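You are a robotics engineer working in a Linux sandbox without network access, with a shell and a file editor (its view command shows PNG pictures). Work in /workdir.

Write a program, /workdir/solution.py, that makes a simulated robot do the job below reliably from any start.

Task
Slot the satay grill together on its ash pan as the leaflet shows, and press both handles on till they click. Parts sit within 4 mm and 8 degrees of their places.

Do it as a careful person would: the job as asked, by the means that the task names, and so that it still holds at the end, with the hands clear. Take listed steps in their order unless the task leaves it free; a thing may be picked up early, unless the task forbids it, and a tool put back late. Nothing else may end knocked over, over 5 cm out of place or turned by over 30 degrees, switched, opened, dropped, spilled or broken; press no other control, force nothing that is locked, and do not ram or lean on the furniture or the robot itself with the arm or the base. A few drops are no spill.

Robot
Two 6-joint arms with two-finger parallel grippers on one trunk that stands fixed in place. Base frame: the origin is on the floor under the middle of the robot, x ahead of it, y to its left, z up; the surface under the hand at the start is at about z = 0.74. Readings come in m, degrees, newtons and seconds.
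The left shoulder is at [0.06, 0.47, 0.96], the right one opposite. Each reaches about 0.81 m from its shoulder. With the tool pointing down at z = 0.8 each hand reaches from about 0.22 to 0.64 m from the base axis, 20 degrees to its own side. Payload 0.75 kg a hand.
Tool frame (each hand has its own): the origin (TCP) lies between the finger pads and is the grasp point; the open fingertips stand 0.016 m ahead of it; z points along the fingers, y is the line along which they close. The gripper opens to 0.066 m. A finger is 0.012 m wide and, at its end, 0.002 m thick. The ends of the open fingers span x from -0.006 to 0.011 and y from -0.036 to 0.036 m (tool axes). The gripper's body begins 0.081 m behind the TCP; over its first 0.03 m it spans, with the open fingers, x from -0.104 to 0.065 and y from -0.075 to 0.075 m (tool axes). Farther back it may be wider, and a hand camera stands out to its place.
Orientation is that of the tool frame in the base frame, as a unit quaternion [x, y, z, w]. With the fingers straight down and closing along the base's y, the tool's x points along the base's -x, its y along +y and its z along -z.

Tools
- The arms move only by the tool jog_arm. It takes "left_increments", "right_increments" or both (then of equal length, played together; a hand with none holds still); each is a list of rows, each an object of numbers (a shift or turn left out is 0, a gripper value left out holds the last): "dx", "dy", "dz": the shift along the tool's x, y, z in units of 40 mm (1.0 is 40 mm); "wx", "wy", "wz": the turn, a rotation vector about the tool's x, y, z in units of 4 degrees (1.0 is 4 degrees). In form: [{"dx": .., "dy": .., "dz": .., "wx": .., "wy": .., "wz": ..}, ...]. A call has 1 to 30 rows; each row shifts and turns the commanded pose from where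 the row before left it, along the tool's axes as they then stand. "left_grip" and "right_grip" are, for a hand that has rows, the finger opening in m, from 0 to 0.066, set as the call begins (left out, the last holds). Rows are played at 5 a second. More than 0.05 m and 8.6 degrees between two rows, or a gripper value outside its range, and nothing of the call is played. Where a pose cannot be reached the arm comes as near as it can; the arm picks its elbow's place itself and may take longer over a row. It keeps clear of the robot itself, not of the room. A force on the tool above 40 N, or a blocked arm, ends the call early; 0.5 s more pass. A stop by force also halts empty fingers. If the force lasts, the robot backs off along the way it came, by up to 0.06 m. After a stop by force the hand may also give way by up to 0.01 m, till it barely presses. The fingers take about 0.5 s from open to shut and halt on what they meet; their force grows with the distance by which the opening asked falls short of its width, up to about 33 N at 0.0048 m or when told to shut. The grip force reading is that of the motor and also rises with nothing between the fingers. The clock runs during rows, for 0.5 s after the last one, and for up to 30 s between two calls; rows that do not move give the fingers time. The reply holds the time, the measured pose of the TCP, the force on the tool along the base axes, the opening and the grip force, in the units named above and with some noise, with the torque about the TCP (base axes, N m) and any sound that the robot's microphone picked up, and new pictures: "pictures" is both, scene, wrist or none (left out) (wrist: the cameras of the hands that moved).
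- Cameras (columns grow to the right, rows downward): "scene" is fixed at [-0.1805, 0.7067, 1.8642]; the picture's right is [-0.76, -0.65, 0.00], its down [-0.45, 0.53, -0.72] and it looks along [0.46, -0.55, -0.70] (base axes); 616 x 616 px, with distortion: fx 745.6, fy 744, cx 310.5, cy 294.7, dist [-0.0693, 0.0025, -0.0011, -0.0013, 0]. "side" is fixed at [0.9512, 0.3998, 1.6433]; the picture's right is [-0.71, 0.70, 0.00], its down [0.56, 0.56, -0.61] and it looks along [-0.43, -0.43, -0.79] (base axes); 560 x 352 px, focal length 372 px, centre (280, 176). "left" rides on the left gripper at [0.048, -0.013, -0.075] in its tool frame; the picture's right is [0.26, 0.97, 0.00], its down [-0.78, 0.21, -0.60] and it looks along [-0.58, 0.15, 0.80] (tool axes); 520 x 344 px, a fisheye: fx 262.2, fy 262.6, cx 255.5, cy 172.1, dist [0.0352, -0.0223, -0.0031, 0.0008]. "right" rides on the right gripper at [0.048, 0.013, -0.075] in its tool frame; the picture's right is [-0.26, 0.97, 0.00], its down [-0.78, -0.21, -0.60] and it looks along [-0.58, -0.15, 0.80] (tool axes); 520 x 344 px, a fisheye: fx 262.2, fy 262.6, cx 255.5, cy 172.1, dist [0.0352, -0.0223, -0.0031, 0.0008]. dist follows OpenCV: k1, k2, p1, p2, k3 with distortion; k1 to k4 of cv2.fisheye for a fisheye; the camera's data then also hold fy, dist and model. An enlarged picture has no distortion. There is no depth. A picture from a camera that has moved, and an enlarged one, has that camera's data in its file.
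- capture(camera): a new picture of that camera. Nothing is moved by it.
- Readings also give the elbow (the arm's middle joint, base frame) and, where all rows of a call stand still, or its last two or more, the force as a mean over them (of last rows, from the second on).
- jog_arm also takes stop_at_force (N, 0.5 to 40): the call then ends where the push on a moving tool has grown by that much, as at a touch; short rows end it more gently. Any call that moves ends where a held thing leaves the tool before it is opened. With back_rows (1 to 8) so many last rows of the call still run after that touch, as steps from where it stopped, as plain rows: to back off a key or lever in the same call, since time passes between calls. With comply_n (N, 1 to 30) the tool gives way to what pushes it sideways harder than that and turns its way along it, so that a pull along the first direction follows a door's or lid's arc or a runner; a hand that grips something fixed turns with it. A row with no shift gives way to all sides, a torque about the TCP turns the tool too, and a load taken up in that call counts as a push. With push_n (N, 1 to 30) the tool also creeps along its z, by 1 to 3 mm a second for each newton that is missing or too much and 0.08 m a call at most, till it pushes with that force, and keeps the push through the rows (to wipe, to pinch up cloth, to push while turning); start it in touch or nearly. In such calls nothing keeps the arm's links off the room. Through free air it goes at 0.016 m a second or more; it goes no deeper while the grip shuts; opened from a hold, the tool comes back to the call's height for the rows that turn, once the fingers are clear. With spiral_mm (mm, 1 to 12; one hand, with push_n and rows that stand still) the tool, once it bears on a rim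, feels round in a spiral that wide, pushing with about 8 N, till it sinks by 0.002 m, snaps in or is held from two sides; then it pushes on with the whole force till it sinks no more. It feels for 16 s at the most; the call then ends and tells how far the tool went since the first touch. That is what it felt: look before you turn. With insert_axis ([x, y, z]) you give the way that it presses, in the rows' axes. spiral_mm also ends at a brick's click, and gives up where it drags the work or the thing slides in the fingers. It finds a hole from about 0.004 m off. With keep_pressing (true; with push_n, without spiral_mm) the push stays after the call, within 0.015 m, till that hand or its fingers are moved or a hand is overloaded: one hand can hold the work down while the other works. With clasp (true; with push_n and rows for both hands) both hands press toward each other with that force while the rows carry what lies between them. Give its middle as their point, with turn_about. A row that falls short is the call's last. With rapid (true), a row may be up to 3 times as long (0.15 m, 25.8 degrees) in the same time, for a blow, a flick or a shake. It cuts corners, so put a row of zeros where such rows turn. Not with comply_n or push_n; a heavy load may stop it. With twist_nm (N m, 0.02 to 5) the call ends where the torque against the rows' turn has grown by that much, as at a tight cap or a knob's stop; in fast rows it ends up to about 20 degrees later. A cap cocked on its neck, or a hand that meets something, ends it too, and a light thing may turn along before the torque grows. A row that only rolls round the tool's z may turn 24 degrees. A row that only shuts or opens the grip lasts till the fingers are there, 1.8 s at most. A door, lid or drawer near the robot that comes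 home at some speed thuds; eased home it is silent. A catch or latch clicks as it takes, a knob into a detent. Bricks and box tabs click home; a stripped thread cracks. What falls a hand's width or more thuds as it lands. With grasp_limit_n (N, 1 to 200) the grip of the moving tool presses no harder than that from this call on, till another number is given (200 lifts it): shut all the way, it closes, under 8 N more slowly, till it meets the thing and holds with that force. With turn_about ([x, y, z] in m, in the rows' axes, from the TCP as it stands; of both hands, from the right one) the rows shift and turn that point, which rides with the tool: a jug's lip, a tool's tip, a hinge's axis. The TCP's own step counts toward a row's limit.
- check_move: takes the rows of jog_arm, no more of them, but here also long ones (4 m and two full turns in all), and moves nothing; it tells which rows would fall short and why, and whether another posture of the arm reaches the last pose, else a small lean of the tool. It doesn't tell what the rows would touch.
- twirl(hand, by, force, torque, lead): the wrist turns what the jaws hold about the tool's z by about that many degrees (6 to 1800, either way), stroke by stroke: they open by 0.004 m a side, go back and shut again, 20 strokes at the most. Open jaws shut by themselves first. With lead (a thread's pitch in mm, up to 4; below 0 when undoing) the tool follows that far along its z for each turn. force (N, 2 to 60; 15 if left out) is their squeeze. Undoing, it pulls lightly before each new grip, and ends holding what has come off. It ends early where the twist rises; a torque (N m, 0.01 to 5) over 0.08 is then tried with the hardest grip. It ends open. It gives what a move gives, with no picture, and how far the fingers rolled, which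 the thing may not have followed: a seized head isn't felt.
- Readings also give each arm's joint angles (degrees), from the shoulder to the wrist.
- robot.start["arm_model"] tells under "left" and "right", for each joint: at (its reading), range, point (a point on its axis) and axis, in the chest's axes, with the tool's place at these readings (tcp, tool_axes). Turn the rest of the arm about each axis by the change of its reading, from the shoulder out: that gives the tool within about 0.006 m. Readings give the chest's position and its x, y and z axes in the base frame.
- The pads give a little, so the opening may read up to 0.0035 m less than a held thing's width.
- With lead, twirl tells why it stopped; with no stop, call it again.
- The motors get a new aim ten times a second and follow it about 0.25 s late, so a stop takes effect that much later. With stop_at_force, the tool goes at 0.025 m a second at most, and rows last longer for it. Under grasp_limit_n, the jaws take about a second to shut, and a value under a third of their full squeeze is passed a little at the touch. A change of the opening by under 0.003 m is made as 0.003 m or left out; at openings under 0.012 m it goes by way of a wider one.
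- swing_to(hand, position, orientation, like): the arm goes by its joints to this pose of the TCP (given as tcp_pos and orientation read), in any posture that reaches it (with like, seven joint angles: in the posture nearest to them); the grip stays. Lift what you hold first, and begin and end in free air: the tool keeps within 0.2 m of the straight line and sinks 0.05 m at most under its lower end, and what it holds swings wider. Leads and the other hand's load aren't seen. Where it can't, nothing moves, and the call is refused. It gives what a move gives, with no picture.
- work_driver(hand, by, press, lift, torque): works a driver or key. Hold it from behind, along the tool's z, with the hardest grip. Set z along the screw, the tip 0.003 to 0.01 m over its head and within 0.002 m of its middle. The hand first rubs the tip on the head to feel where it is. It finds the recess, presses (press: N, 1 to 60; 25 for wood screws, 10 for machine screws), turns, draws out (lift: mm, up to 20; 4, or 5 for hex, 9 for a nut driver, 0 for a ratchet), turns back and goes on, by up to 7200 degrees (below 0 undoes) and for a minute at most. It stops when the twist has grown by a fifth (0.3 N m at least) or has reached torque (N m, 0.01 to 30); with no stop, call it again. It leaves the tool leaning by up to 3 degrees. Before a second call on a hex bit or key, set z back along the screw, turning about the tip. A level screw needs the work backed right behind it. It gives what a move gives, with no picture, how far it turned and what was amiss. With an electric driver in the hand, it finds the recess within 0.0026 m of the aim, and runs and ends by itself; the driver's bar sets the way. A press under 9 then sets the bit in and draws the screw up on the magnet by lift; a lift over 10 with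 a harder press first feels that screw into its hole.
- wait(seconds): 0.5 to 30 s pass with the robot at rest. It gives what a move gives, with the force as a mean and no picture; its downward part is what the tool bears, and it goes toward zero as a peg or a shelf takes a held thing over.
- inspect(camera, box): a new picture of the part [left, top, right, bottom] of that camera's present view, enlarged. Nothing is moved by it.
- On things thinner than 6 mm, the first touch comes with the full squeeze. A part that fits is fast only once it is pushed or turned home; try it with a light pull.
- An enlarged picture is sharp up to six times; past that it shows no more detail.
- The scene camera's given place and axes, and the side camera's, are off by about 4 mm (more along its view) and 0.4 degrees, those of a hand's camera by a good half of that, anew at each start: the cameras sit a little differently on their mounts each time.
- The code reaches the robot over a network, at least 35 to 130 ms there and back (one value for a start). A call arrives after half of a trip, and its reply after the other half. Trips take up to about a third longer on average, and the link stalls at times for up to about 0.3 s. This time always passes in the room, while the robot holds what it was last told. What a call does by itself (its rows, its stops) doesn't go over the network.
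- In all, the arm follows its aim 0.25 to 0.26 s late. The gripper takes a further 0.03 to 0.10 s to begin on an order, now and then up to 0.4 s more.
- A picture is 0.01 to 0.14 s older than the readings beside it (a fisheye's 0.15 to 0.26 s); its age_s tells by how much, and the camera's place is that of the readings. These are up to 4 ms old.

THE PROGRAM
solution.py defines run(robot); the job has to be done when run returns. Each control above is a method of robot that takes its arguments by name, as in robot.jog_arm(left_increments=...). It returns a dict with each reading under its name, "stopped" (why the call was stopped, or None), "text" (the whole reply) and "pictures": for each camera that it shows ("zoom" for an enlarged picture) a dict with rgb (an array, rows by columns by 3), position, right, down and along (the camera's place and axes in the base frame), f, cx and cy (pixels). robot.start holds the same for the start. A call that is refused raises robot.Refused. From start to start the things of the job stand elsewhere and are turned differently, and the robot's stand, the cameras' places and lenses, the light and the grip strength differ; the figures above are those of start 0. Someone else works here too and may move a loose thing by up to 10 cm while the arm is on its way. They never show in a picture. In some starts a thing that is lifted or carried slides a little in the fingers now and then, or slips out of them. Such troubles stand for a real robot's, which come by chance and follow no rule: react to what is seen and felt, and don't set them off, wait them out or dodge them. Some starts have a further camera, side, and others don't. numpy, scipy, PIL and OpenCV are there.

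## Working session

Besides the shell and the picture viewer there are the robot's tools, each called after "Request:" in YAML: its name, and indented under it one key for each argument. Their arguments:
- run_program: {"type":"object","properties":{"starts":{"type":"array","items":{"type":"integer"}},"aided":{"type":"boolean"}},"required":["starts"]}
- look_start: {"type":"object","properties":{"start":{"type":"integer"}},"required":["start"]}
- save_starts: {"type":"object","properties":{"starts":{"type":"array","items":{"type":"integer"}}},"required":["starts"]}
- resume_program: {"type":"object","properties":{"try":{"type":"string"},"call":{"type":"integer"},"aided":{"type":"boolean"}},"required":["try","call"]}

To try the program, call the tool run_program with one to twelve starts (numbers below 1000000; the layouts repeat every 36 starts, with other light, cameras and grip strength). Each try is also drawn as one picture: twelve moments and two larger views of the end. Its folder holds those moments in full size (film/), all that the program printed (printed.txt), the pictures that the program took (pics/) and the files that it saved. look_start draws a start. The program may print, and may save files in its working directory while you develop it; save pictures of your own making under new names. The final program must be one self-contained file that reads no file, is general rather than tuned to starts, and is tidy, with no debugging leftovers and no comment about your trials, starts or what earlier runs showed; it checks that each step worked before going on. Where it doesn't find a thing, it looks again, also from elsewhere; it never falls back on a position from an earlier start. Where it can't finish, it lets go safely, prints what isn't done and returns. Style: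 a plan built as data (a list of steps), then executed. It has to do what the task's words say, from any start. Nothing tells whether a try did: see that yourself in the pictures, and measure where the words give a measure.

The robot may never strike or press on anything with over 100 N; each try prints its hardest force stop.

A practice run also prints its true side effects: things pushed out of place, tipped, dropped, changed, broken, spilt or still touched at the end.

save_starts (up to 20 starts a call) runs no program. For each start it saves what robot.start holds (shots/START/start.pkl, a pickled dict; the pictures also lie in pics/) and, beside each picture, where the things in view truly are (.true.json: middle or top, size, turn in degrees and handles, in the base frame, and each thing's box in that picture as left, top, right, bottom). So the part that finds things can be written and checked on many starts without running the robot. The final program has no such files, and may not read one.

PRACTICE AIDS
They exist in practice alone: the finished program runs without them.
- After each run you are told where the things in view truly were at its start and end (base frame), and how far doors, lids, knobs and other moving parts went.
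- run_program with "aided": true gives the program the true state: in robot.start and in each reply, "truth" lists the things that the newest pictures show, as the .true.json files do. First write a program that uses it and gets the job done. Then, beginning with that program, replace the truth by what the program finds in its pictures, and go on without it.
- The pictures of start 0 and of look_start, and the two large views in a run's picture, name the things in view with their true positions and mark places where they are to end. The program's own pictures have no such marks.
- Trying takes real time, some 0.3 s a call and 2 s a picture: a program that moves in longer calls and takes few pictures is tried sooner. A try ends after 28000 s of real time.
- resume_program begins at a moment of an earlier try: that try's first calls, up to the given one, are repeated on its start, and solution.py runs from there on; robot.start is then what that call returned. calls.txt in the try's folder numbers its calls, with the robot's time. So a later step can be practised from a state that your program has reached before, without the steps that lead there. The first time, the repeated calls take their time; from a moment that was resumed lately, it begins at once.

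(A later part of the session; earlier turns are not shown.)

```bash
cd /workdir && cat src/10_base.py src/20_shapes.py src/35_finding.py
```

```text
"""Slots the satay grill together on its ash pan and presses the handles on.

The program keeps a small solid model of the work place. It fits that model's edges to the
pictures, which tells where the parts and the hands truly are, and steers by the result.
Lengths are in metres and angles in degrees, except that shapes are drawn in millimetres
and that small turns (rotation vectors) are in radians.
"""
import copy
import functools
import heapq
import itertools
import re
from collections import Counter, namedtuple

import cv2
import numpy as np
from scipy.linalg import block_diag
from scipy.optimize import linprog
from scipy.spatial.distance import cdist
from scipy.spatial.transform import Rotation
from scipy.stats import qmc

cv2.setNumThreads(1)
MM, DEG = 1e-3, np.pi / 180
X, Y, Z = np.eye(3)
HANDS = ("left", "right")


class Trouble(Exception):
    """A step did not work out."""


# ------------------------------------------------------------------------------ poses

def turn(axis, degrees):
    return cv2.Rodrigues(np.asarray(axis, float) * (degrees * DEG))[0]


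def pose(place=(0, 0, 0), axes=None):
    T = np.eye(4)
    T[:3, 3] = place
    if axes is not None:
        T[:3, :3] = axes
    return T


def turned(axis, degrees):
    return pose(axes=turn(axis, degrees))


def inverse(T):
    return pose(-T[:3, :3].T @ T[:3, 3], T[:3, :3].T)


def apply(T, points):
    return np.asarray(points) @ T[:3, :3].T + T[:3, 3]


def shifted(T, shift):
    return pose(T[:3, 3] + shift, T[:3, :3])


def twist(v):
    """The pose of a small motion: a shift followed by a rotation vector."""
    return pose(v[:3], cv2.Rodrigues(np.array(v[3:], float))[0])


def untwist(T):
    return np.r_[T[:3, 3], Rotation.from_matrix(T[:3, :3]).as_rotvec()]


def blend(A, B, share):
    return A @ twist(untwist(inverse(A) @ B) * share)


def gap(A, B):
    """Distance and angle between two poses."""
    v = untwist(inverse(A) @ B)
    return np.linalg.norm(v[:3]), np.linalg.norm(v[3:]) / DEG


def unit(v):
    return v / np.maximum(np.linalg.norm(v, axis=-1, keepdims=True), 1e-12)


def best(scored):
    """The thing with the highest score out of pairs of a score and a thing."""
    return max(scored, key=lambda pair: pair[0])[1]


def spread(millimetres, degrees):
    """Covariance of a pose that is known to so many millimetres and degrees."""
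    return np.diag(np.r_[np.ones(3) * millimetres * MM, np.ones(3) * degrees * DEG] ** 2)


def carried(covariance, T):
    """The covariance of a pose, told for a frame that is fixed to it at T."""
    A = block_diag(T[:3, :3].T, T[:3, :3].T)
    A[:3, 3:] = T[:3, :3].T @ np.cross(np.eye(3), T[:3, 3]).T
    return A @ covariance @ A.T


# ----------------------------------------------------------------------------- shapes

# How each material looks beside the board's top, as log brightness and two log hues:
# on upright faces, on faces that look up, and how far these stray.
MATERIALS = {
    "unknown": ((0.0, -0.25, -0.03), (0.0, -0.25, -0.03), (0.9, 0.3, 0.08)),
    "table": ((-0.6, 0.1, -0.04), (0.0, -0.12, -0.07), (0.2, 0.08, 0.02)),
    "board": ((-0.6, 0.11, -0.02), (0.0, 0.0, 0.0), (0.25, 0.08, 0.02)),
    "paper": ((0.3, -0.4, -0.04), (0.4, -0.4, -0.04), (0.3, 0.12, 0.03)),
    "wood": ((-0.9, 0.42, -0.03), (-0.6, 0.25, -0.07), (0.3, 0.18, 0.03)),
    "steel": ((-1.1, -0.33, -0.04), (-0.7, -0.48, -0.05), (0.45, 0.13, 0.03)),
    "black": ((-1.5, 0.0, -0.02), (-1.0, -0.32, -0.06), (0.45, 0.2, 0.04)),
    "bright": ((-0.35, 0.0, 0.0), (0.2, -0.4, -0.05), (0.5, 0.13, 0.03)),
    "blue": ((-0.65, -0.62, 0.0), (-0.35, -0.8, -0.01), (0.35, 0.18, 0.04)),
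    "robot": ((-1.35, -0.38, -0.05), (-1.35, -0.38, -0.05), (0.4, 0.15, 0.03)),
}
FACES = np.array([[0, 1, 3, 2], [4, 6, 7, 5], [0, 4, 5, 1], [2, 3, 7, 6], [0, 2, 6, 4], [1, 5, 7, 3]])
EDGES = [(i, j, *sorted(set(FACES[i]) & set(FACES[j])))
         for i, j in itertools.combinations(range(6), 2) if i // 2 != j // 2]


class Shape:
    """A solid made of convex six-sided pieces, with points strung along its outer edges."""

    def __init__(self, **pieces):
        self.material = np.array([list(MATERIALS).index(m) for m, ps in pieces.items() for _ in ps])
        self.corners = np.array([p for ps in pieces.values() for p in ps], float) * MM
        quads = self.corners[:, FACES]
        normal = unit(np.cross(quads[:, :, 2] - quads[:, :, 0], quads[:, :, 3] - quads[:, :, 1]))
        outward = quads.mean(2) - self.corners.mean(1)[:, None]
        self.normal = normal * np.sign((normal * outward).sum(-1))[..., None]
        self.offset = (self.normal * quads.mean(2)).sum(-1)
        self.low, self.high = self.corners.min((0, 1)), self.corners.max((0, 1))
        self.middle = (self.low + self.high) / 2
        self.box = np.array(list(itertools.product(*zip(self.low, self.high))))
        runs = [run for k in range(len(self.corners)) for edge in EDGES for run in self._runs(k, *edge)]
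        self.point, self.step, self.sides, self.piece, self.index, self.room = map(np.concatenate, zip(*runs))
        self.edge = np.repeat(np.arange(len(runs)), [len(run[0]) for run in runs])
        self.skin = self.point[(self.index % 5 == 0) | (self.room <= 1)]

    def filling(self, count):
        """So many points strewn through the solid."""
        shares = qmc.Halton(4, scramble=False).random(count + 1)[1:]
        bulk = np.cumsum(np.ptp(self.corners, axis=1).prod(1))
        points = self.corners[np.searchsorted(bulk / bulk[-1], shares[:, 3])].reshape(count, 2, 2, 2, 3).T
        for share in shares.T[:3]:
            points = points[..., 0, :] * (1 - share) + points[..., 1, :] * share
        return points.T

    def spun(self, T, rotation):
        """The pose T after a rotation about the solid's middle, along its own axes."""
        return T @ pose(self.middle) @ rotation @ pose(-self.middle)

    def _runs(self, k, i, j, a, b):
        """The stretches of one edge of piece k that no neighbouring piece covers."""
        a, b, sides = self.corners[k, a], self.corners[k, b], self.normal[k, [i, j]]
        count = int(np.clip(np.linalg.norm(b - a) / MM, 1, 200)) | 1
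        points = a + np.outer(np.arange(count) + 0.5, b - a) / count
        same = self.material == self.material[k]
        free = np.ones(count, bool)
        for n, m in (sides, sides[::-1]):
            probe = points + 0.1 * MM * n - 0.2 * MM * unit(m - n * (m @ n))
            free &= self.outside(probe)[:, same].min(1) > 0
        for start, end in np.flatnonzero(np.diff(np.r_[0, free, 0])).reshape(-1, 2):
            n = end - start
            index = np.arange(n) - n // 2
            yield (points[start:end], np.tile((b - a) / count, (n, 1)), np.tile(sides, (n, 1, 1)),
                   np.full(n, k), index, n / 2 - np.abs(index))

    def outside(self, points):
        """About how far each point lies outside of each piece."""
        heights = points @ self.normal.transpose(1, 2, 0) - self.offset.T[:, None]
        return heights.max(0)

    def outside_box(self, points):
        return np.maximum(self.low - points, points - self.high).max(-1)

    def cast(self, origin, rays):
        """Distance at which each ray meets the solid (inf if never), and the face it meets."""
        distance, face = np.full(len(rays), np.inf), np.zeros(len(rays), int)
        with np.errstate(divide="ignore", invalid="ignore"):
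            a, b = (self.low - origin)[:, None] / rays.T, (self.high - origin)[:, None] / rays.T
            near = np.flatnonzero(np.maximum(np.minimum(a, b).max(0), 0) <= np.maximum(a, b).min(0))
            slope = rays[near].astype("f") @ self.normal.transpose(1, 2, 0).astype("f")
            reach = (self.offset - self.normal @ origin).T[:, None].astype("f") / slope
        entry = np.where(slope < 0, reach, -np.inf)
        first = entry.max(0)
        first[(first > np.where(slope >= 0, reach, np.inf).min(0)) | (first < 0)] = np.inf
        piece, rows = first.argmin(1), np.arange(len(near))
        distance[near], face[near] = first[rows, piece], piece * 6 + entry[:, rows, piece].argmax(0)
        return distance, face


def block(xs, ys, zs):
    return list(itertools.product(sorted(xs), sorted(ys), sorted(zs)))


def about(middle, width):
    return middle - width / 2, middle + width / 2


def notch(middle, width, edge, floor, flare, flare_depth):
    """Outline of a slot with a flared mouth that is cut from the height edge to the height floor."""
    a, b = about(middle, width)
    throat = edge + np.sign(floor - edge) * flare_depth
    return [(a - flare, edge), (a, throat), (a, floor), (b, floor), (b, throat), (b + flare, edge)]


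def sheet(bottom, top):
    """A plate in the x-z plane, between two outlines of (x, z) points."""
    stops = sorted({x for x, _ in bottom + top})
    return [[(x, y, np.interp(x, *zip(*outline))) for x in (a + 1e-6, b - 1e-6)
             for y in about(0, 3) for outline in (bottom, top)] for a, b in zip(stops, stops[1:])]


def loft(*sections):
    """Pieces between four-cornered sections."""
    return [list(a) + list(b) for a, b in zip(sections, sections[1:])]


# Each part has its origin in the middle of its underside and is gripped across its y axis.
SIGNS = (-1, 1)
SLOT_X, CHANNEL_Y, BAR_PITCH = 47.0, 100.0, 36.0
PAN_FLOOR, SLOT_FLOOR, SIDE_SLOT, NOTCH_FLOOR, HANDLE_SLOT = 6.0, 42.0, 26.0, 63.0, 16.0
CROSS_FOOT = [(-62.5, 2.5), (-60, 0), (60, 0), (62.5, 2.5)]


def cross_plate(height, middle):
    slots = [notch(s * SLOT_X, 4, height, SLOT_FLOOR, 2.5, 2.5) for s in SIGNS]
    return sheet(CROSS_FOOT, [(-62.5, height)] + slots[0] + middle + slots[1] + [(62.5, height)])


SHAPES = {
    "end plate": Shape(black=cross_plate(76, [(-18, 76), (-18, 101), (-16, 104), (16, 104), (18, 101), (18, 76)])),
    "dividing plate": Shape(bright=cross_plate(62, [])),
    "side plate": Shape(blue=sheet(
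        [(-116, 0)] + [p for k in (-1, 0, 1) for p in notch(k * CHANNEL_Y, 4, 0, SIDE_SLOT, 2.5, 2.5)] + [(116, 0)],
        [(-116, 68)] + [p for k in range(-2, 3) for p in notch(k * BAR_PITCH, 9, 68, NOTCH_FLOOR, 2.5, 2.5)]
        + [(116, 68)])),
    "grate": Shape(steel=[block(about(0, 94), about(0, 88), (22, 25)), block(about(0, 28), about(0, 4), (25, 47))]
                   + [block(about(0, 94), (s * 41, s * 44), (0, 22)) for s in SIGNS]),
    "bar": Shape(bright=[block(about(0, 124), about(0, 8), (0, 8))]),
    "handle": Shape(wood=[block(about(0, 60), about(0, 22), (0, 24))]),
}
# Turns about its middle that leave a part the same, and moves that leave it much alike.
HALF_TURNS, ROLLS = [pose(), turned(Z, 180)], [turned(X, 90 * k) for k in range(4)]
SAME = {kind: [a @ b for a in HALF_TURNS for b in (ROLLS if kind == "bar" else ROLLS[:1])] for kind in SHAPES}
ALIKE = {"grate": [pose(), turned(Z, 90)], "handle": ROLLS[:2], "bar": [pose(x * MM * X) for x in (0, -18, 18)]}
ALIKE.update({kind: ROLLS[::2] for kind in SHAPES if kind not in ALIKE})
WEIGHTS = {"end plate": 2.3, "dividing plate": 1.7, "side plate": 3.4, "grate": 2.5, "bar": 0.6, "handle": 0.2}
PAN = Shape(steel=[block(about(0, 132), about(0, 244), (0, PAN_FLOOR))]
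            + [block((s * 63, s * 66), about(0, 244), (PAN_FLOOR, 16)) for s in SIGNS]
            + [block(about(0, 126), (s * 119, s * 122), (PAN_FLOOR, 16)) for s in SIGNS]
            + [[(x, k * CHANNEL_Y + s * y, z) for x in about(0, 76) for y, top in rib for z in (PAN_FLOOR, top)]
               for k in (-1, 0, 1) for s in SIGNS for rib in (((2, 17), (4, 20)), ((4, 20), (6, 20)))])

# The kitting board, from the middle of its top: the pan's nest and the racks of the plates.
BOARD_TOP, NEST = 0.75, (15, 0)
RACKS = [("end plate", -70, 205, 0), ("dividing plate", -70, 275, 0), ("end plate", -70, 345, 0),
         ("side plate", 52, 290, 90), ("side plate", 112, 290, 90)]
BOARD = Shape(
    board=[block(about(0, 320), about(0, 860), (-10, 0))],
    wood=[block(about(x, 70), (y + s * 2, y + s * 10), (0, 14)) for _, x, y, yaw in RACKS if not yaw for s in SIGNS]
    + [block((x + s * 4, x + s * 10), about(y + t * 52, 32), (0, 16))
       for _, x, y, yaw in RACKS if yaw for s in SIGNS for t in SIGNS]
    + [block((NEST[0] + s * a, NEST[0] + s * 73), (t * b, t * c), (0, 5))
       for s in SIGNS for t in SIGNS for a, b, c in ((67, 104, 123), (48, 123, 129))])

TABLE = Shape(table=[block((-215, 570), (-610, 900), (-40, -10))])
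WALL = Shape(unknown=[block((-600, 570), (-700, -590), (-10, 900))])
# Room that is left to the things at the table's left end, and the leaflet from the middle of its foot.
KEEP_OUT = Shape(unknown=[block((50, 400), (470, 900), (-10, 100))])
LEAFLET = Shape(paper=[block((0, 3), about(0, 420), (0, 300)) @ turn(Y, 30).T, block((3, 190), about(0, 420), (0, 3))])

# The robot: the platform that bears its arms, a finger from its tip back, the gripper's body in
# the tool frame, and the arm's links.
PLATFORM = Shape(robot=[block((-240, 190), about(0, 1240), (790, 836))])
FINGER = [[(-2.4, 0.4, 17), (-2.4, 1.9, 17), (8.45, -0.05, 16.05), (8.45, 2, 16.05)]] + [
    [(x, y, z) for x in xs for y in (inner, 27.5)] for xs, inner, z in
    [((-22.4, 19.8), 5.8, -41.7), ((-24.6, 28.5), 5.5, -47), ((-27.5, 29), 6.5, -58), ((-22, 21.5), 7, -65), ((-21, 21), 7, -82)]]
FINGERTIP, FINGER_HALF_WIDTH = np.array([3, 0, 16.5]) * MM, 6.0
FINGER_TIPS = {s: Shape(robot=np.array(loft(*FINGER[:2])) * (1, s, 1)) for s in SIGNS}
FINGER_ROOTS = {s: Shape(robot=np.array(loft(*FINGER[1:])) * (1, s, 1)) for s in SIGNS}
PALM = Shape(robot=[block((-22, 22), (-76, 76), (-110, -81)), block((-35, 30), (-28, 28), (-222, -110)),
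                    block((22, 68), (-27, 27), (-104, -76)), block((-108, -35), (-42, 42), (-136, -92))])
FOREARM = Shape(robot=[block((-33, 33), (-33, 33), (-30, 320))])
UPPER_ARM = Shape(robot=[block((-25, 25), (-35, 35), (0, 270)), block((-25, 80), (-35, 35), (270, 325))])


# ---------------------------------------------------------------------------- finding

def likeness(tints, material):
    """Log likelihood that these colours, taken beside the board's, are those of a material."""
    stray = STRAYS[material]
    span, miss = (LEVEL - UPRIGHT)[material] / stray, (tints - UPRIGHT[material]) / stray
    share = np.clip((miss * span).sum(-1) / np.maximum((span * span).sum(-1), 1e-6), 0, 1)
    return -3.5 * np.log1p(((miss - share[..., None] * span) ** 2).sum(-1) / 4) - np.log(stray).sum(-1)


class Stains:
    """For each cell of a view, how much more it looks like a material than like what should be there.

    For a slender part, any streak on the bare board or table counts as well.
    """

    CELL = 3

    def __init__(self, view, things, material, slender, points):
        self.eye, self.grid = view.frame.pose[:3, 3], view.size // self.CELL
        columns, rows = self.grid * self.CELL
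        cells = cv2.resize(view.rgb[:rows, :columns], tuple(self.grid), interpolation=cv2.INTER_AREA)
        tints = tint(cells).reshape(-1, 3)
        self.rays = view.rays((np.indices(self.grid).T.reshape(-1, 2) + 0.5) * self.CELL - 0.5)
        hits = cast(things + view.blinds, self.eye, self.rays)
        names = np.array(list(MATERIALS))[hits.material]
        ground = np.isin(names, ("board", "table")) & (hits.normal[:, 2] > 0.9)
        if ground.any():
            casts = tints[ground] - LEVEL[hits.material[ground]]
            tints -= np.median(casts[casts[:, 0] >= np.quantile(casts[:, 0], 0.3)], axis=0)
        self.stain = (np.clip(likeness(tints, material) - likeness(tints, hits.material), -2, 2) / 2).astype("f")
        if slender:
            radius = round(0.013 * view.focal[0] / np.linalg.norm(self.eye - points.mean(0)) / self.CELL)
            streaks = (tint(cells) - tint(cv2.medianBlur(cells.astype("B"), 2 * radius + 1))) / (0.15, 0.08, 0.04)
            self.stain = np.maximum(self.stain, np.minimum(np.linalg.norm(streaks, axis=2).ravel() * ground - 1, 0.7))
        depth = np.where(self.grown(np.isin(names, ("robot", "paper", "unknown")), 5), 0, hits.distance)
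        self.cells, self.shown = np.zeros(len(points), "i"), np.zeros(len(points), bool)
        for some in np.array_split(np.arange(len(points)), 40):
            pixels = view.project(points[some])
            shown = view.shows(pixels, self.CELL) & (ground.sum() > 500)
            self.cells[some] = np.where(shown, ((pixels + 0.5) // self.CELL) @ (1, self.grid[0]), 0)
            self.shown[some] = shown & (np.linalg.norm(points[some] - self.eye, axis=1) < depth[self.cells[some]] + MM)

    def grown(self, mask, cells):
        return cv2.dilate(mask.astype("B").reshape(self.grid[::-1]), np.ones((cells, cells))).ravel() > 0

    def explain(self, part):
        """Wipe out the stain that a part accounts for."""
        self.stain[self.grown(cast([part], self.eye, self.rays).body == 0, 3)] = -0.2

    def before_points(self):
        return self.stain[self.cells] * self.shown


def level_doubt(T, sideways, yaw, height=0.1, tilt=0.2):
    """Doubt about a thing at T that may have slid and turned on what it rests on."""
    return carried(spread((sideways, sideways, height), (tilt, tilt, yaw)), pose(axes=T[:3, :3]))


def settle(part, things):
    """Let a part come to rest on the things under it, if that moves it only a little. Tells whether so."""
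    shape, T = part.shape, part.pose
    for _ in range(3):
        points, middle = apply(T, shape.point[::2]), apply(T, shape.middle)
        floor = np.full(len(points), BOARD_TOP + TABLE.high[2])
        for thing in things:
            if thing is not part and thing.traced:
                heights = np.arange(-12, 9)[:, None] * MM + np.round(points[:, 2], 3)
                probes = apply(inverse(thing.pose), points * (1, 1, 0) + (heights - 0.5 * MM)[..., None] * Z)
                inside = thing.shape.outside_box(probes) < 0
                inside[inside] = thing.shape.outside(probes[inside]).min(1, initial=1) < 0
                floor = np.maximum(floor, (heights * inside).max(0))
        lifts = np.c_[np.ones(len(points)), np.cross(points - middle, Z)[:, :2]]
        rise, *tip = linprog([1, 0, 0], -lifts, points[:, 2] - floor, bounds=[(-1, 1)] + [(-0.3, 0.3)] * 2).x
        T = pose(middle) @ twist([0, 0, rise, *tip, 0]) @ pose(-middle) @ T
    near = np.linalg.norm(apply(T, shape.box) - apply(part.pose, shape.box), axis=1).mean() < 5.5 * MM
    if near:
        part.local = part.local @ inverse(part.pose) @ T
    return near


class Hunt:
    """A search for parts of one kind in a box: first by their colour in all views, then by their edges."""

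    VOXEL = 3 * MM

    def __init__(self, kind, views, things, low, high):
        self.kind, self.shape, self.views, self.things, self.low = kind, SHAPES[kind], views, list(things), low
        self.size = np.ceil((high - low) / self.VOXEL).astype(int)
        self.points = low + np.indices(self.size).reshape(3, -1).T * self.VOXEL
        self.random, self.filling = np.random.default_rng(0), self.shape.filling(60) - self.shape.middle
        self.stains = [Stains(view, things, self.shape.material[0], kind == "bar", self.points) for view in views]
        self.penalty = np.zeros(len(self.points))
        for thing in things:
            if thing.shape in (BOARD, TABLE):
                corners = apply(thing.pose, thing.shape.corners[0])
                self.penalty[((self.points > corners.min(0) - Z) & (self.points < corners.max(0) - MM)).all(1)] = 1

    def merits(self, clue, places, turns):
        cells = np.rint((self.filling @ turns.as_matrix().swapaxes(1, 2) + (places - self.low)[:, None]) / self.VOXEL)
        inside = ((cells >= 0) & (cells < self.size)).all(-1)
        clues = clue[np.ravel_multi_index(cells.astype(int).T, self.size, mode="clip").T]
        return np.where(inside, clues, -0.5).mean(1)

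    def guess(self):
        """The best pose by colour that a round of random trials comes to, and its merit."""
        clue = (sum(s.before_points() for s in self.stains) - 0.2) / (sum(s.shown for s in self.stains) + 0.5) - self.penalty
        random, odds = self.random, np.maximum(clue, 0) ** 3 + 1e-9
        faces = Rotation.from_euler("x", 90 * random.choice(4, (6000, 1), p=(0.4, 0.25, 0.1, 0.25)), degrees=True)
        turns = Rotation.from_euler("z", random.uniform(0, 2 * np.pi, (6000, 1))) * faces
        turns = Rotation.from_rotvec(random.normal(0, 0.5, (6000, 3)) * (random.random((6000, 1)) < 0.3)) * turns
        places = random.choice(self.points, 6000, p=odds / odds.sum()) - turns.apply(random.choice(self.filling, 6000))
        for scale, keep in zip(np.geomspace(1, 0.08, 14), np.geomspace(150, 1, 14).round().astype(int)):
            merits = self.merits(clue, places, turns) - 0.15 * np.arccos(np.abs(turns.as_matrix()[:, 2]).max(1).clip(0, 1))
            broods = merits.reshape(-1, 25)
            fittest = (broods.argmax(1) + 25 * np.arange(len(broods)))[np.argsort(-broods.max(1))[:keep]].repeat(25)
            shake = random.normal(0, scale, (len(fittest), 6)) * (np.arange(len(fittest)) % 25 > 0)[:, None]
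            places = places[fittest] + shake[:, :3] * (8 * MM, 8 * MM, 4 * MM)
            turns = Rotation.from_rotvec(shake[:, 3:] * (0.1, 0.1, 0.25)) * turns[fittest]
        return pose(places[0], turns[0].as_matrix()) @ pose(-self.shape.middle), merits.max()

    def match(self, part):
        """Fit a part to the views; these may give a little."""
        views = [view.frozen(view.blinds, view.frame.doubt) for view in self.views
                 if view.shows(view.project(part.pose[:3, 3]), -40)]
        return fit(views, self.things + [part], [part] + [view.frame for view in views], [part], guesses=20, rounds=4)

    def trial(self, T):
        """Fit a part from this pose. It scores the less, the less it could lie like that."""
        part = Frame(T, shape=self.shape, doubt=spread(3, 4), kind=self.kind)
        score = 0.6 * self.match(part)
        if settle(part, self.things):
            part.doubt = level_doubt(part.pose, 2, 2)
            score = self.match(part)
        body = apply(part.pose, self.filling + self.shape.middle)
        buried = max(np.mean(t.shape.outside(apply(inverse(t.pose), body)).min(1) < -MM) for t in self.things)
        return score * (buried < 0.15 and clearance([part], self.things) < 4 * MM), part

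    def best_trial(self, T):
        return max((self.trial(self.shape.spun(T, move)) for move in ALIKE[self.kind]), key=lambda trial: trial[0])

    def next(self, look_at):
        """The likeliest part that is not yet known, or None if the guess does not hold. A doubtful one gets a closer look."""
        T, merit = self.guess()
        self.penalty[self.shape.outside_box(apply(inverse(T), self.points)) < 4 * MM] += 0.3
        if merit < 0.15:
            return None
        if self.kind in ("bar", "handle"):
            T = self.shape.spun(T, turned(X, -np.arctan2(T[2, 1], T[2, 2]) / DEG))
        score, part = self.best_trial(T)
        log('  hunt', self.kind, round(merit, 2), [round(score)], round(part.seen), round(part.match, 2), apply(part.pose, self.shape.middle) / MM)
        if score > 10 and part.match > 0.45 and (score < 45 or part.match < 0.75):
            self.views.append(look_at(apply(part.pose, self.shape.box)))
            score, part = self.best_trial(part.pose)
            log('  closer', [round(score)], round(part.seen), round(part.match, 2), apply(part.pose, self.shape.middle) / MM)
        if score < 30 or part.match < (0.5 if score > 120 else 0.62):
            return None
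        for stains in self.stains:
            stains.explain(part)
        self.things.append(part)
        return part


def slot_shades(views, bodies, T):
    """How much darker a handle's underside is along its middle, were the handle at T, in the views that show it."""
    points, shades = apply(T, np.stack(np.meshgrid(np.arange(-15, 16, 5), np.arange(-8, 9), 0), -1)[:, :, 0] * MM), []
    for view in views:
        facing = unit((view.frame.pose - T)[:3, 3]) @ T[:3, 2] < -0.35
        if facing and visible(view, bodies, points[4:-4].reshape(-1, 3)).mean() > 0.8:
            profile = np.convolve(np.median(tint(view.colours(view.project(points)))[..., 0], axis=1), np.ones(2) / 2, "valid")
            shades.append(max(min(profile[:k].max(), profile[k:].max()) - profile[k] for k in range(4, len(profile) - 4)))
    return shades
```

```bash
cd /workdir && cat src/70_plan.py src/75_stock.py src/78_descent.py
```

```text
# ---------------------------------------------------------------------------- the plan

# A step puts one part at its place on the pan (millimetres, and degrees about the upright),
# into or onto its supports, which are earlier steps.
Step = namedtuple("Step", "name kind place yaw supports")
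SIDE_FOOT = PAN_FLOOR + SLOT_FLOOR - SIDE_SLOT
TAB_TOP = PAN_FLOOR + SHAPES["end plate"].high[2] / MM
CROSS_PLATES = ("right end plate", "left end plate", "dividing plate")
SIDE_PLATES = ("far side plate", "near side plate")

PLAN = [
    Step("right end plate", "end plate", (0, -CHANNEL_Y, PAN_FLOOR), 0, ()),
    Step("left end plate", "end plate", (0, CHANNEL_Y, PAN_FLOOR), 0, ()),
    Step("dividing plate", "dividing plate", (0, 0, PAN_FLOOR), 0, ()),
    Step("far side plate", "side plate", (SLOT_X, 0, SIDE_FOOT), 90, CROSS_PLATES),
    Step("near side plate", "side plate", (-SLOT_X, 0, SIDE_FOOT), 90, CROSS_PLATES),
    Step("right grate", "grate", (0, -CHANNEL_Y / 2, PAN_FLOOR), 90, SIDE_PLATES),
    Step("left grate", "grate", (0, CHANNEL_Y / 2, PAN_FLOOR), 90, SIDE_PLATES),
    Step("middle bar", "bar", (0, 0, SIDE_FOOT + NOTCH_FLOOR), 0, SIDE_PLATES),
    Step("inner left bar", "bar", (0, BAR_PITCH, SIDE_FOOT + NOTCH_FLOOR), 0, SIDE_PLATES),
    Step("outer left bar", "bar", (0, 2 * BAR_PITCH, SIDE_FOOT + NOTCH_FLOOR), 0, SIDE_PLATES),
    Step("inner right bar", "bar", (0, -BAR_PITCH, SIDE_FOOT + NOTCH_FLOOR), 0, SIDE_PLATES),
    Step("outer right bar", "bar", (0, -2 * BAR_PITCH, SIDE_FOOT + NOTCH_FLOOR), 0, SIDE_PLATES),
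    Step("right handle", "handle", (0, -CHANNEL_Y, TAB_TOP - HANDLE_SLOT), 0, ("right end plate",)),
    Step("left handle", "handle", (0, CHANNEL_Y, TAB_TOP - HANDLE_SLOT), 0, ("left end plate",)),
]
STEPS = {step.name: step for step in PLAN}
KIT = Counter(step.kind for step in PLAN)

# How each kind goes in, by heights above its place: where it first meets its guides, where to check
# that it has not caught on an edge, how far to wiggle it if it has, where to look at it again, how
# far it swerves towards the pan's middle, so as to pass one guide after the other, how far from
# its place it may come to sit, and from where it slides home by itself.
Entry = namedtuple("Entry", "height checks wiggle looks swerve play drop", defaults=((), ((0, 0),), 2.5, -np.inf))
ENTRIES = {"end plate": Entry(14, (4,), (0, 2.2)),
           "dividing plate": Entry(14, (4,), (0, 2.2)),
           "side plate": Entry(60, (53, 40, 28, 14), (1.5, 1.5)),
           "grate": Entry(84, (78, 69, 66, 55, 34, 16), (2.2, 2.2), (55,), ((36, 0), (50, -2), (66, -2), (69, 4)), 3.4, 10),
           "bar": Entry(5, (), (0, 2)),
           "handle": Entry(HANDLE_SLOT, (11,), (0.8, 6), (5,))}
ONTO_THE_BOARD = Entry(0, (8,), (0, 0))

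# Where the arm is too short to set a part right down, it may let it slide the last bit between
# its guides. These are the choices: lean, height above the place, and cost.
RELEASES = {kind: [(0, 0, 0)] for kind in KIT}
RELEASES["side plate"] += [(s * lean, lift, cost) for s in SIGNS
                           for lean, lift, cost in ((3, 12, 3.5), (6, 22, 5), (9, 25, 7.5), (12, 27, 12))]
RELEASES["grate"] += [(0, lift, 1 + lift / 4) for lift in (6, 12, 20, 30, 40)]
# A board that stands farther off than this is swung nearer, by no more than this at its
# middle. It turns about a point at its right end.
FARTHEST_BOARD, LONGEST_DRAW, BOARD_PIVOT = 0.525, 0.036, np.array([0, -0.445, 0])
# Spots on the board where one hand may lay a part down for the other, or for another grip.
SPOTS = [(-112, y) for y in range(-200, 121, 40)] + [(x, y) for x in (-40, 40) for y in (-190, -260)]


def leant(degrees, height):
    """A plate leant about a line at this height above its lower edge."""
    return pose(height * MM * Z) @ turned(X, degrees) @ pose(-height * MM * Z)


def unrolled(part):
    """The pose of a bar, rolled about its length till its top looks up."""
    T = part.pose
    return part.shape.spun(T, turned(X, -np.arctan2(T[2, 1], T[2, 2]) / DEG))


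def free_spots(cell, part):
    """Poses in which a part can be laid on the board, clear of all else."""
    others = [thing for thing in cell.parts + [cell.pan] if thing is not part]
    for (x, y), yaw in itertools.product(SPOTS, range(0, 180, 15)):
        T = pose((x * MM, y * MM, 0), turn(Z, yaw))
        ghost = Frame(shifted(T, 4 * MM * Z), cell.board, part.shape)
        if (apply(T, 0.8 * part.shape.box)[:, 0].min() > BOARD.low[0]
                and clearance([ghost], others, 13 * MM) > 12 * MM and clearance([ghost], [cell.board], 4 * MM) > 3.5 * MM):
            yield from (cell.board.pose @ T @ half for half in HALF_TURNS)


def sources(cell, part):
    """The tables of holds by which the arms can take a part where it is."""
    for arm in cell.arms:
        if arm.held is part:
            return [InHand(arm)]
    places, costs = [part.pose], [0]
    if part.kind == "bar":
        rolls = np.arange(-14, 15, 7)
        places = [shifted(part.shape.spun(unrolled(part), turned(X, roll)), 0.16 * abs(roll) * MM * Z) for roll in rolls]
        costs = (rolls / 4) ** 2
    if part.kind == "side plate":
        leans = np.arange(-3, 4, 1.5)
        upright = part.pose @ leant(-np.arctan2(part.pose[2, 1], part.pose[2, 2]) / DEG, 10)
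        places, costs = [upright @ leant(lean, 10) for lean in leans], np.abs(leans / 2.5) ** 3
    return [Holds(cell, arm, part, GRIPS[part.kind], places, costs, 0.04) for arm in cell.arms]


def endings(kind, seat):
    """The poses in which a part may be let go over a seat, each with its cost and the way down to it."""
    return [(seat @ pose(lift * MM * Z) @ leant(lean, SIDE_SLOT + 4) @ half, cost, (ENTRIES[kind].height - lift + 10) * MM)
            for lean, lift, cost in RELEASES[kind] for half in HALF_TURNS]


def easiest(cell, parts, most):
    """The one of these parts that is easiest to pick up, or None."""
    holds = cheapest([(directly, source, source) for part in parts for source in sources(cell, part)], most)
    return holds and holds[0].part


def shoves(shape, along):
    """How a lying part moves as a fingertip pushes on its side, this far from its middle, farther and farther."""
    if not along:
        return [pose(-way * MM * Y) for way in range(15, 76, 10)]
    pivot = (along * MM - np.copysign(np.hypot(along * MM, shape.high[0]), along)) * X
    return [pose(pivot) @ turned(Z, -np.copysign(angle, along)) @ pose(-pivot) for angle in range(12, 37, 6)]


def rakings(cell, part):
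    """Ways to move a lying part with the shut fingertips to where it can be picked up."""
    others = [thing for thing in cell.things() if thing is not part]

    def free(T):
        return clearance([Frame(shifted(T, 5 * MM * Z), shape=part.shape)], others) > MM

    for yaw, (along, grips) in itertools.product(range(0, 360, 90 if part.kind == "grate" else 180), HOOKS[part.kind].items()):
        place = unrolled(part) @ turned(Z, yaw)
        ends = list(itertools.takewhile(free, (place @ T @ inverse(place) @ part.pose for T in shoves(part.shape, along))))
        for arm in cell.arms if ends else ():
            yield by_raking, Holds(cell, arm, part, grips, [place], 0, 0.045), Holds(cell, arm, part, GRIPS[part.kind], ends, 0, 0.04)


def choose_way(cell, part, options):
    """The holds by which a part is best brought to one of these endings, or None."""
    starts, grips, ways = [source for source in sources(cell, part) if source.costs.min() < DEAREST], GRIPS[part.kind], []
    if not starts or not options:
        return None
    seats = {arm: Holds(cell, arm, part, grips, *zip(*options)) for arm in cell.arms}
    spots = [] if "plate" in part.kind else list(free_spots(cell, part))
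    ups = {arm: Holds(cell, arm, part, grips, spots, 0, 0.04) for arm in cell.arms if spots}
    for source in starts:
        arm, other, held = source.arm, cell.other(source.arm), isinstance(source, InHand)
        ways.append((directly, source, Holds(cell, arm, part, source.grips, *zip(*options)) if held else seats[arm]))
        ways.append((hand_to_hand, source, Meetings(cell, part, source, seats[other]), seats[other]))
        if spots:
            down = Holds(cell, arm, part, source.grips, spots, 0, 0.04) if held else ups[arm]
            ways += [(by_the_board, source, down, ups[taker], seats[taker]) for taker in cell.arms]
    return cheapest(ways)


# -------------------------------------------------------------------------- the stock

# Middles of the patches of the table that are searched for parts: where they are laid out, all of it
# strip by strip, and around a point.
RIGHT_HALF = [(-0.1, -0.21), (0.08, -0.21), (0.08, -0.38), (-0.1, -0.38)]
STRIPS = [list(itertools.product((-0.13, 0.13), ys)) for ys in ((-0.1, 0.1), (-0.48, -0.3), (0.3, 0.42))]
AROUND = np.array([(-0.05, -0.04), (0.05, 0), (-0.03, 0.05)])
PATCH = np.array([(x, y, 0.01) for x in np.linspace(-0.1, 0.1, 5) for y in np.linspace(-0.1, 0.1, 5)])


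class Stock:
    """Keeps track of the parts that lie about."""

    def __init__(self, cell, fitted):
        self.cell, self.fitted = cell, fitted

    def loose(self, kind=None):
        taken = [*self.fitted.values(), *(arm.held for arm in self.cell.arms)]
        return [part for part in self.cell.parts if part not in taken and kind in (None, part.kind)]

    def missing(self):
        return KIT - Counter(part.kind for part in self.cell.parts)

    def peer(self, points, direction=Z, urge=4):
        """A lasting view of some points by the nearer free hand, from about this direction."""
        cell = self.cell
        arm = min(cell.arms, key=lambda arm: (arm.held is not None, np.linalg.norm(arm.shoulder - points.mean(0))))
        cell.aim_camera(arm, points, lambda d: urge * (1 - d @ direction))
        arm.rest()
        view = cell.picture(arm.name)
        cell.measure([view], [arm], {})
        return view.frozen(cell.limbs(), HAND_DOUBT)

    def search(self, patches, height):
        """Look these patches over up to a height, forget the parts that are gone from there, and find those that are missing."""
        cell = self.cell
        centres = apply(cell.board.pose, np.c_[patches, np.zeros(len(patches))])
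        views = [self.peer(centre + PATCH) for centre in centres]
        cell.withdraw()
        views += [cell.close_up(name, centre, 0.16).frozen(cell.limbs(), FIXED_DOUBT)
                  for centre in centres for name in cell.fixed_cameras]
        for part in self.loose():
            before, part.doubt = part.local, level_doubt(part.pose, 1.5, 1)
            fit(views, cell.things(), [part], [part])
            if part.seen > 10 and part.match < 0.35:
                log('forget', part.kind, part.pose[:3, 3] / MM, part.seen, part.match)
                cell.parts.remove(part)
            part.local = before
        low = np.maximum(centres.min(0) - (0.15, 0.15, 0.012), cell.table.pose[:3, 3] + TABLE.low - 0.02)
        for kind in ("grate", "side plate", "end plate", "dividing plate", "handle", "bar"):
            if self.missing()[kind]:
                hunt = Hunt(kind, views, cell.things(), low, centres.max(0) + (0.19, 0.19, height))
                for _ in range(self.missing()[kind] + 6):
                    part = hunt.next(self.peer) if self.missing()[kind] else None
                    if part:
                        part.attach(cell.board)
                        cell.parts.append(part)
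                        if kind == "handle":
                            self.find_slot(part, views)
        snap('stock', views[:4], cell.things())

    def find_slot(self, handle, views):
        """Roll a handle's model till its slot is where the real one is; look at its sides if need be."""
        cell, odds = self.cell, []
        for T in sorted((handle.shape.spun(handle.pose, roll) for roll in ROLLS), key=lambda T: T[2, 2]):
            shades, fitting = slot_shades(views, cell.things(), T), abs(T[:3, 2] @ handle.pose[:3, 2]) > 0.7
            if T[2, 2] < 0.7 and (np.median(shades) > 0.1 if shades else fitting):
                view = self.peer(apply(T, np.outer((-15, 0, 15), X * MM)), unit(np.copysign(1, T[2, 1]) * T[:3, 1] - T[:3, 2]), 8)
                shades = slot_shades([view], cell.things(), T) or shades
            log('slot', round(T[2, 2], 2), fitting, np.array(shades))
            slotted = np.sign(np.median(shades) - (0.12 if fitting else 0.3)) if shades else 0
            odds.append((2 * slotted + fitting + 0.5 * T[2, 2], T))
            if odds[-1][0] > 2:
                break
        handle.pose = best(odds)

    def complete(self, near=None):
        """Find the parts that are not known: round a point if one is given, and farther afield while any lack."""
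        first = (RIGHT_HALF, 0.05) if near is None else (AROUND + apply(inverse(self.cell.board.pose), near)[:2], 0.125)
        rounds = [first, (RIGHT_HALF, 0.05), (AROUND + np.multiply(NEST, MM), 0.125)] + [(strip, 0.05) for strip in STRIPS]
        for patches, height in rounds:
            if self.missing():
                self.search(patches, height)
# ----------------------------------------------------------------------- letting down

class Descent:
    """Lets the part in a hand down between its guides. Heights are in millimetres above the goal."""

    def __init__(self, arm, goal, entry, inward=0 * Y):
        self.arm, self.part, self.goal, self.entry, self.inward = arm, arm.held, goal, entry, inward
        self.bias, self.width = np.zeros(6), arm.opening

    def height(self):
        return (self.part.pose - self.goal)[2, 3] / MM

    def station(self, height):
        """Where the part is to be at a height. Near full stretch it swerves by leaning a little."""
        plain, grip = shifted(self.goal, height * MM * Z), inverse(self.part.local)
        T = shifted(plain, np.interp(height, *zip(*self.entry.swerve)) * MM * self.inward)
        stretch = self.arm.stretch(plain @ grip)
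        return pose(T[:3, 3], (self.arm.leant_to(T @ grip, stretch, 0.9 * (stretch > EASY_REACH)) @ self.part.local)[:3, :3])

    def tool(self, height):
        return self.station(height) @ twist(self.bias) @ inverse(self.part.local)

    def line_up(self):
        """Bring the part right over its guides. Each try comes from above, so that no joint sticks."""
        arm, height = self.arm, self.entry.height + 5
        for attempt in range(5):
            above = self.tool(height + 7)
            path = arm.line(above, 0.007) + arm.line(self.tool(height), 0.004, above)
            arm.follow(path, free=attempt == 0)
            miss = untwist(inverse(self.station(height)) @ self.part.pose)
            log('  line', mmdeg(miss))
            if np.hypot(miss[0], abs(miss[1]) + abs(miss[5]) * self.part.shape.high[0]) < 1.5 * MM and abs(miss[2]) < 3.5 * MM:
                return
            self.bias -= miss * (0.7, 0.7, 0.4, 0.5, 0.5, 0.7) * (attempt > 0)

    def pried(self):
        """Tells whether the part hangs on one side, so that it twists the fingers apart."""
        return self.arm.opening > self.width + 1.1 * MM

    def caught(self, height):
        log('  down', round(height), mmdeg(untwist(inverse(self.goal) @ self.part.pose)), self.arm.reply[self.arm.name + '_force'])
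        return self.height() > max(height, 0) + 2.2

    def wiggle(self, height, size):
        """Move the part in small loops round its line while it bears on an edge; near full stretch, by tilting it."""
        arm, grip, middle = self.arm, inverse(self.part.local), self.tool(height - size)
        nudges = np.array([twist(e) for e in np.sqrt(spread((1, 1, 2), 0.3))])
        q = arm.joints_for(middle)
        rates = arm.joints_for(middle @ self.part.local @ nudges @ grip) - q
        if q[2] < STRAIGHT_ELBOW:
            rates = rates - rates[:, 1:3] @ np.linalg.pinv(rates[2:, 1:3]) @ rates[2:]
        phases = np.linspace(0, 4 * np.pi, 27)[1:]
        drift = (self.part.pose - self.station(height))[:2, 3] @ self.goal[:2, :2] / MM
        loops = size * np.c_[np.cos(phases), np.sin(phases)] * self.entry.wiggle - np.clip(0.7 * drift, -2.5, 2.5)
        arm.follow(q + np.minimum(1.6 * np.sin(phases / 4), 1)[:, None] * loops @ rates[:2], free=False)

    def lower(self, floor):
        """Go down to a height, and wiggle the part where it catches. Tells whether it got there."""
        for height in [h for h in self.entry.checks if floor + 2 < h < self.height()] + [floor]:
            if self.arm.follow(self.arm.line(self.tool(height), 0.004), free=False) or self.pried():
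                return False
            sizes = [1.5, 1]
            while self.caught(height):
                if not sizes or self.pried():
                    return False
                self.wiggle(height, sizes.pop())
        return True

    def relieve(self, wholly):
        """Lift the part off what it has caught on, or wholly out of its guides."""
        rise = max(self.entry.height + 10 - self.height(), 10) if wholly or self.pried() else 10
        self.arm.follow(self.arm.line(shifted(self.arm.hand.pose, rise * MM * Z), 0.005), free=False)
```

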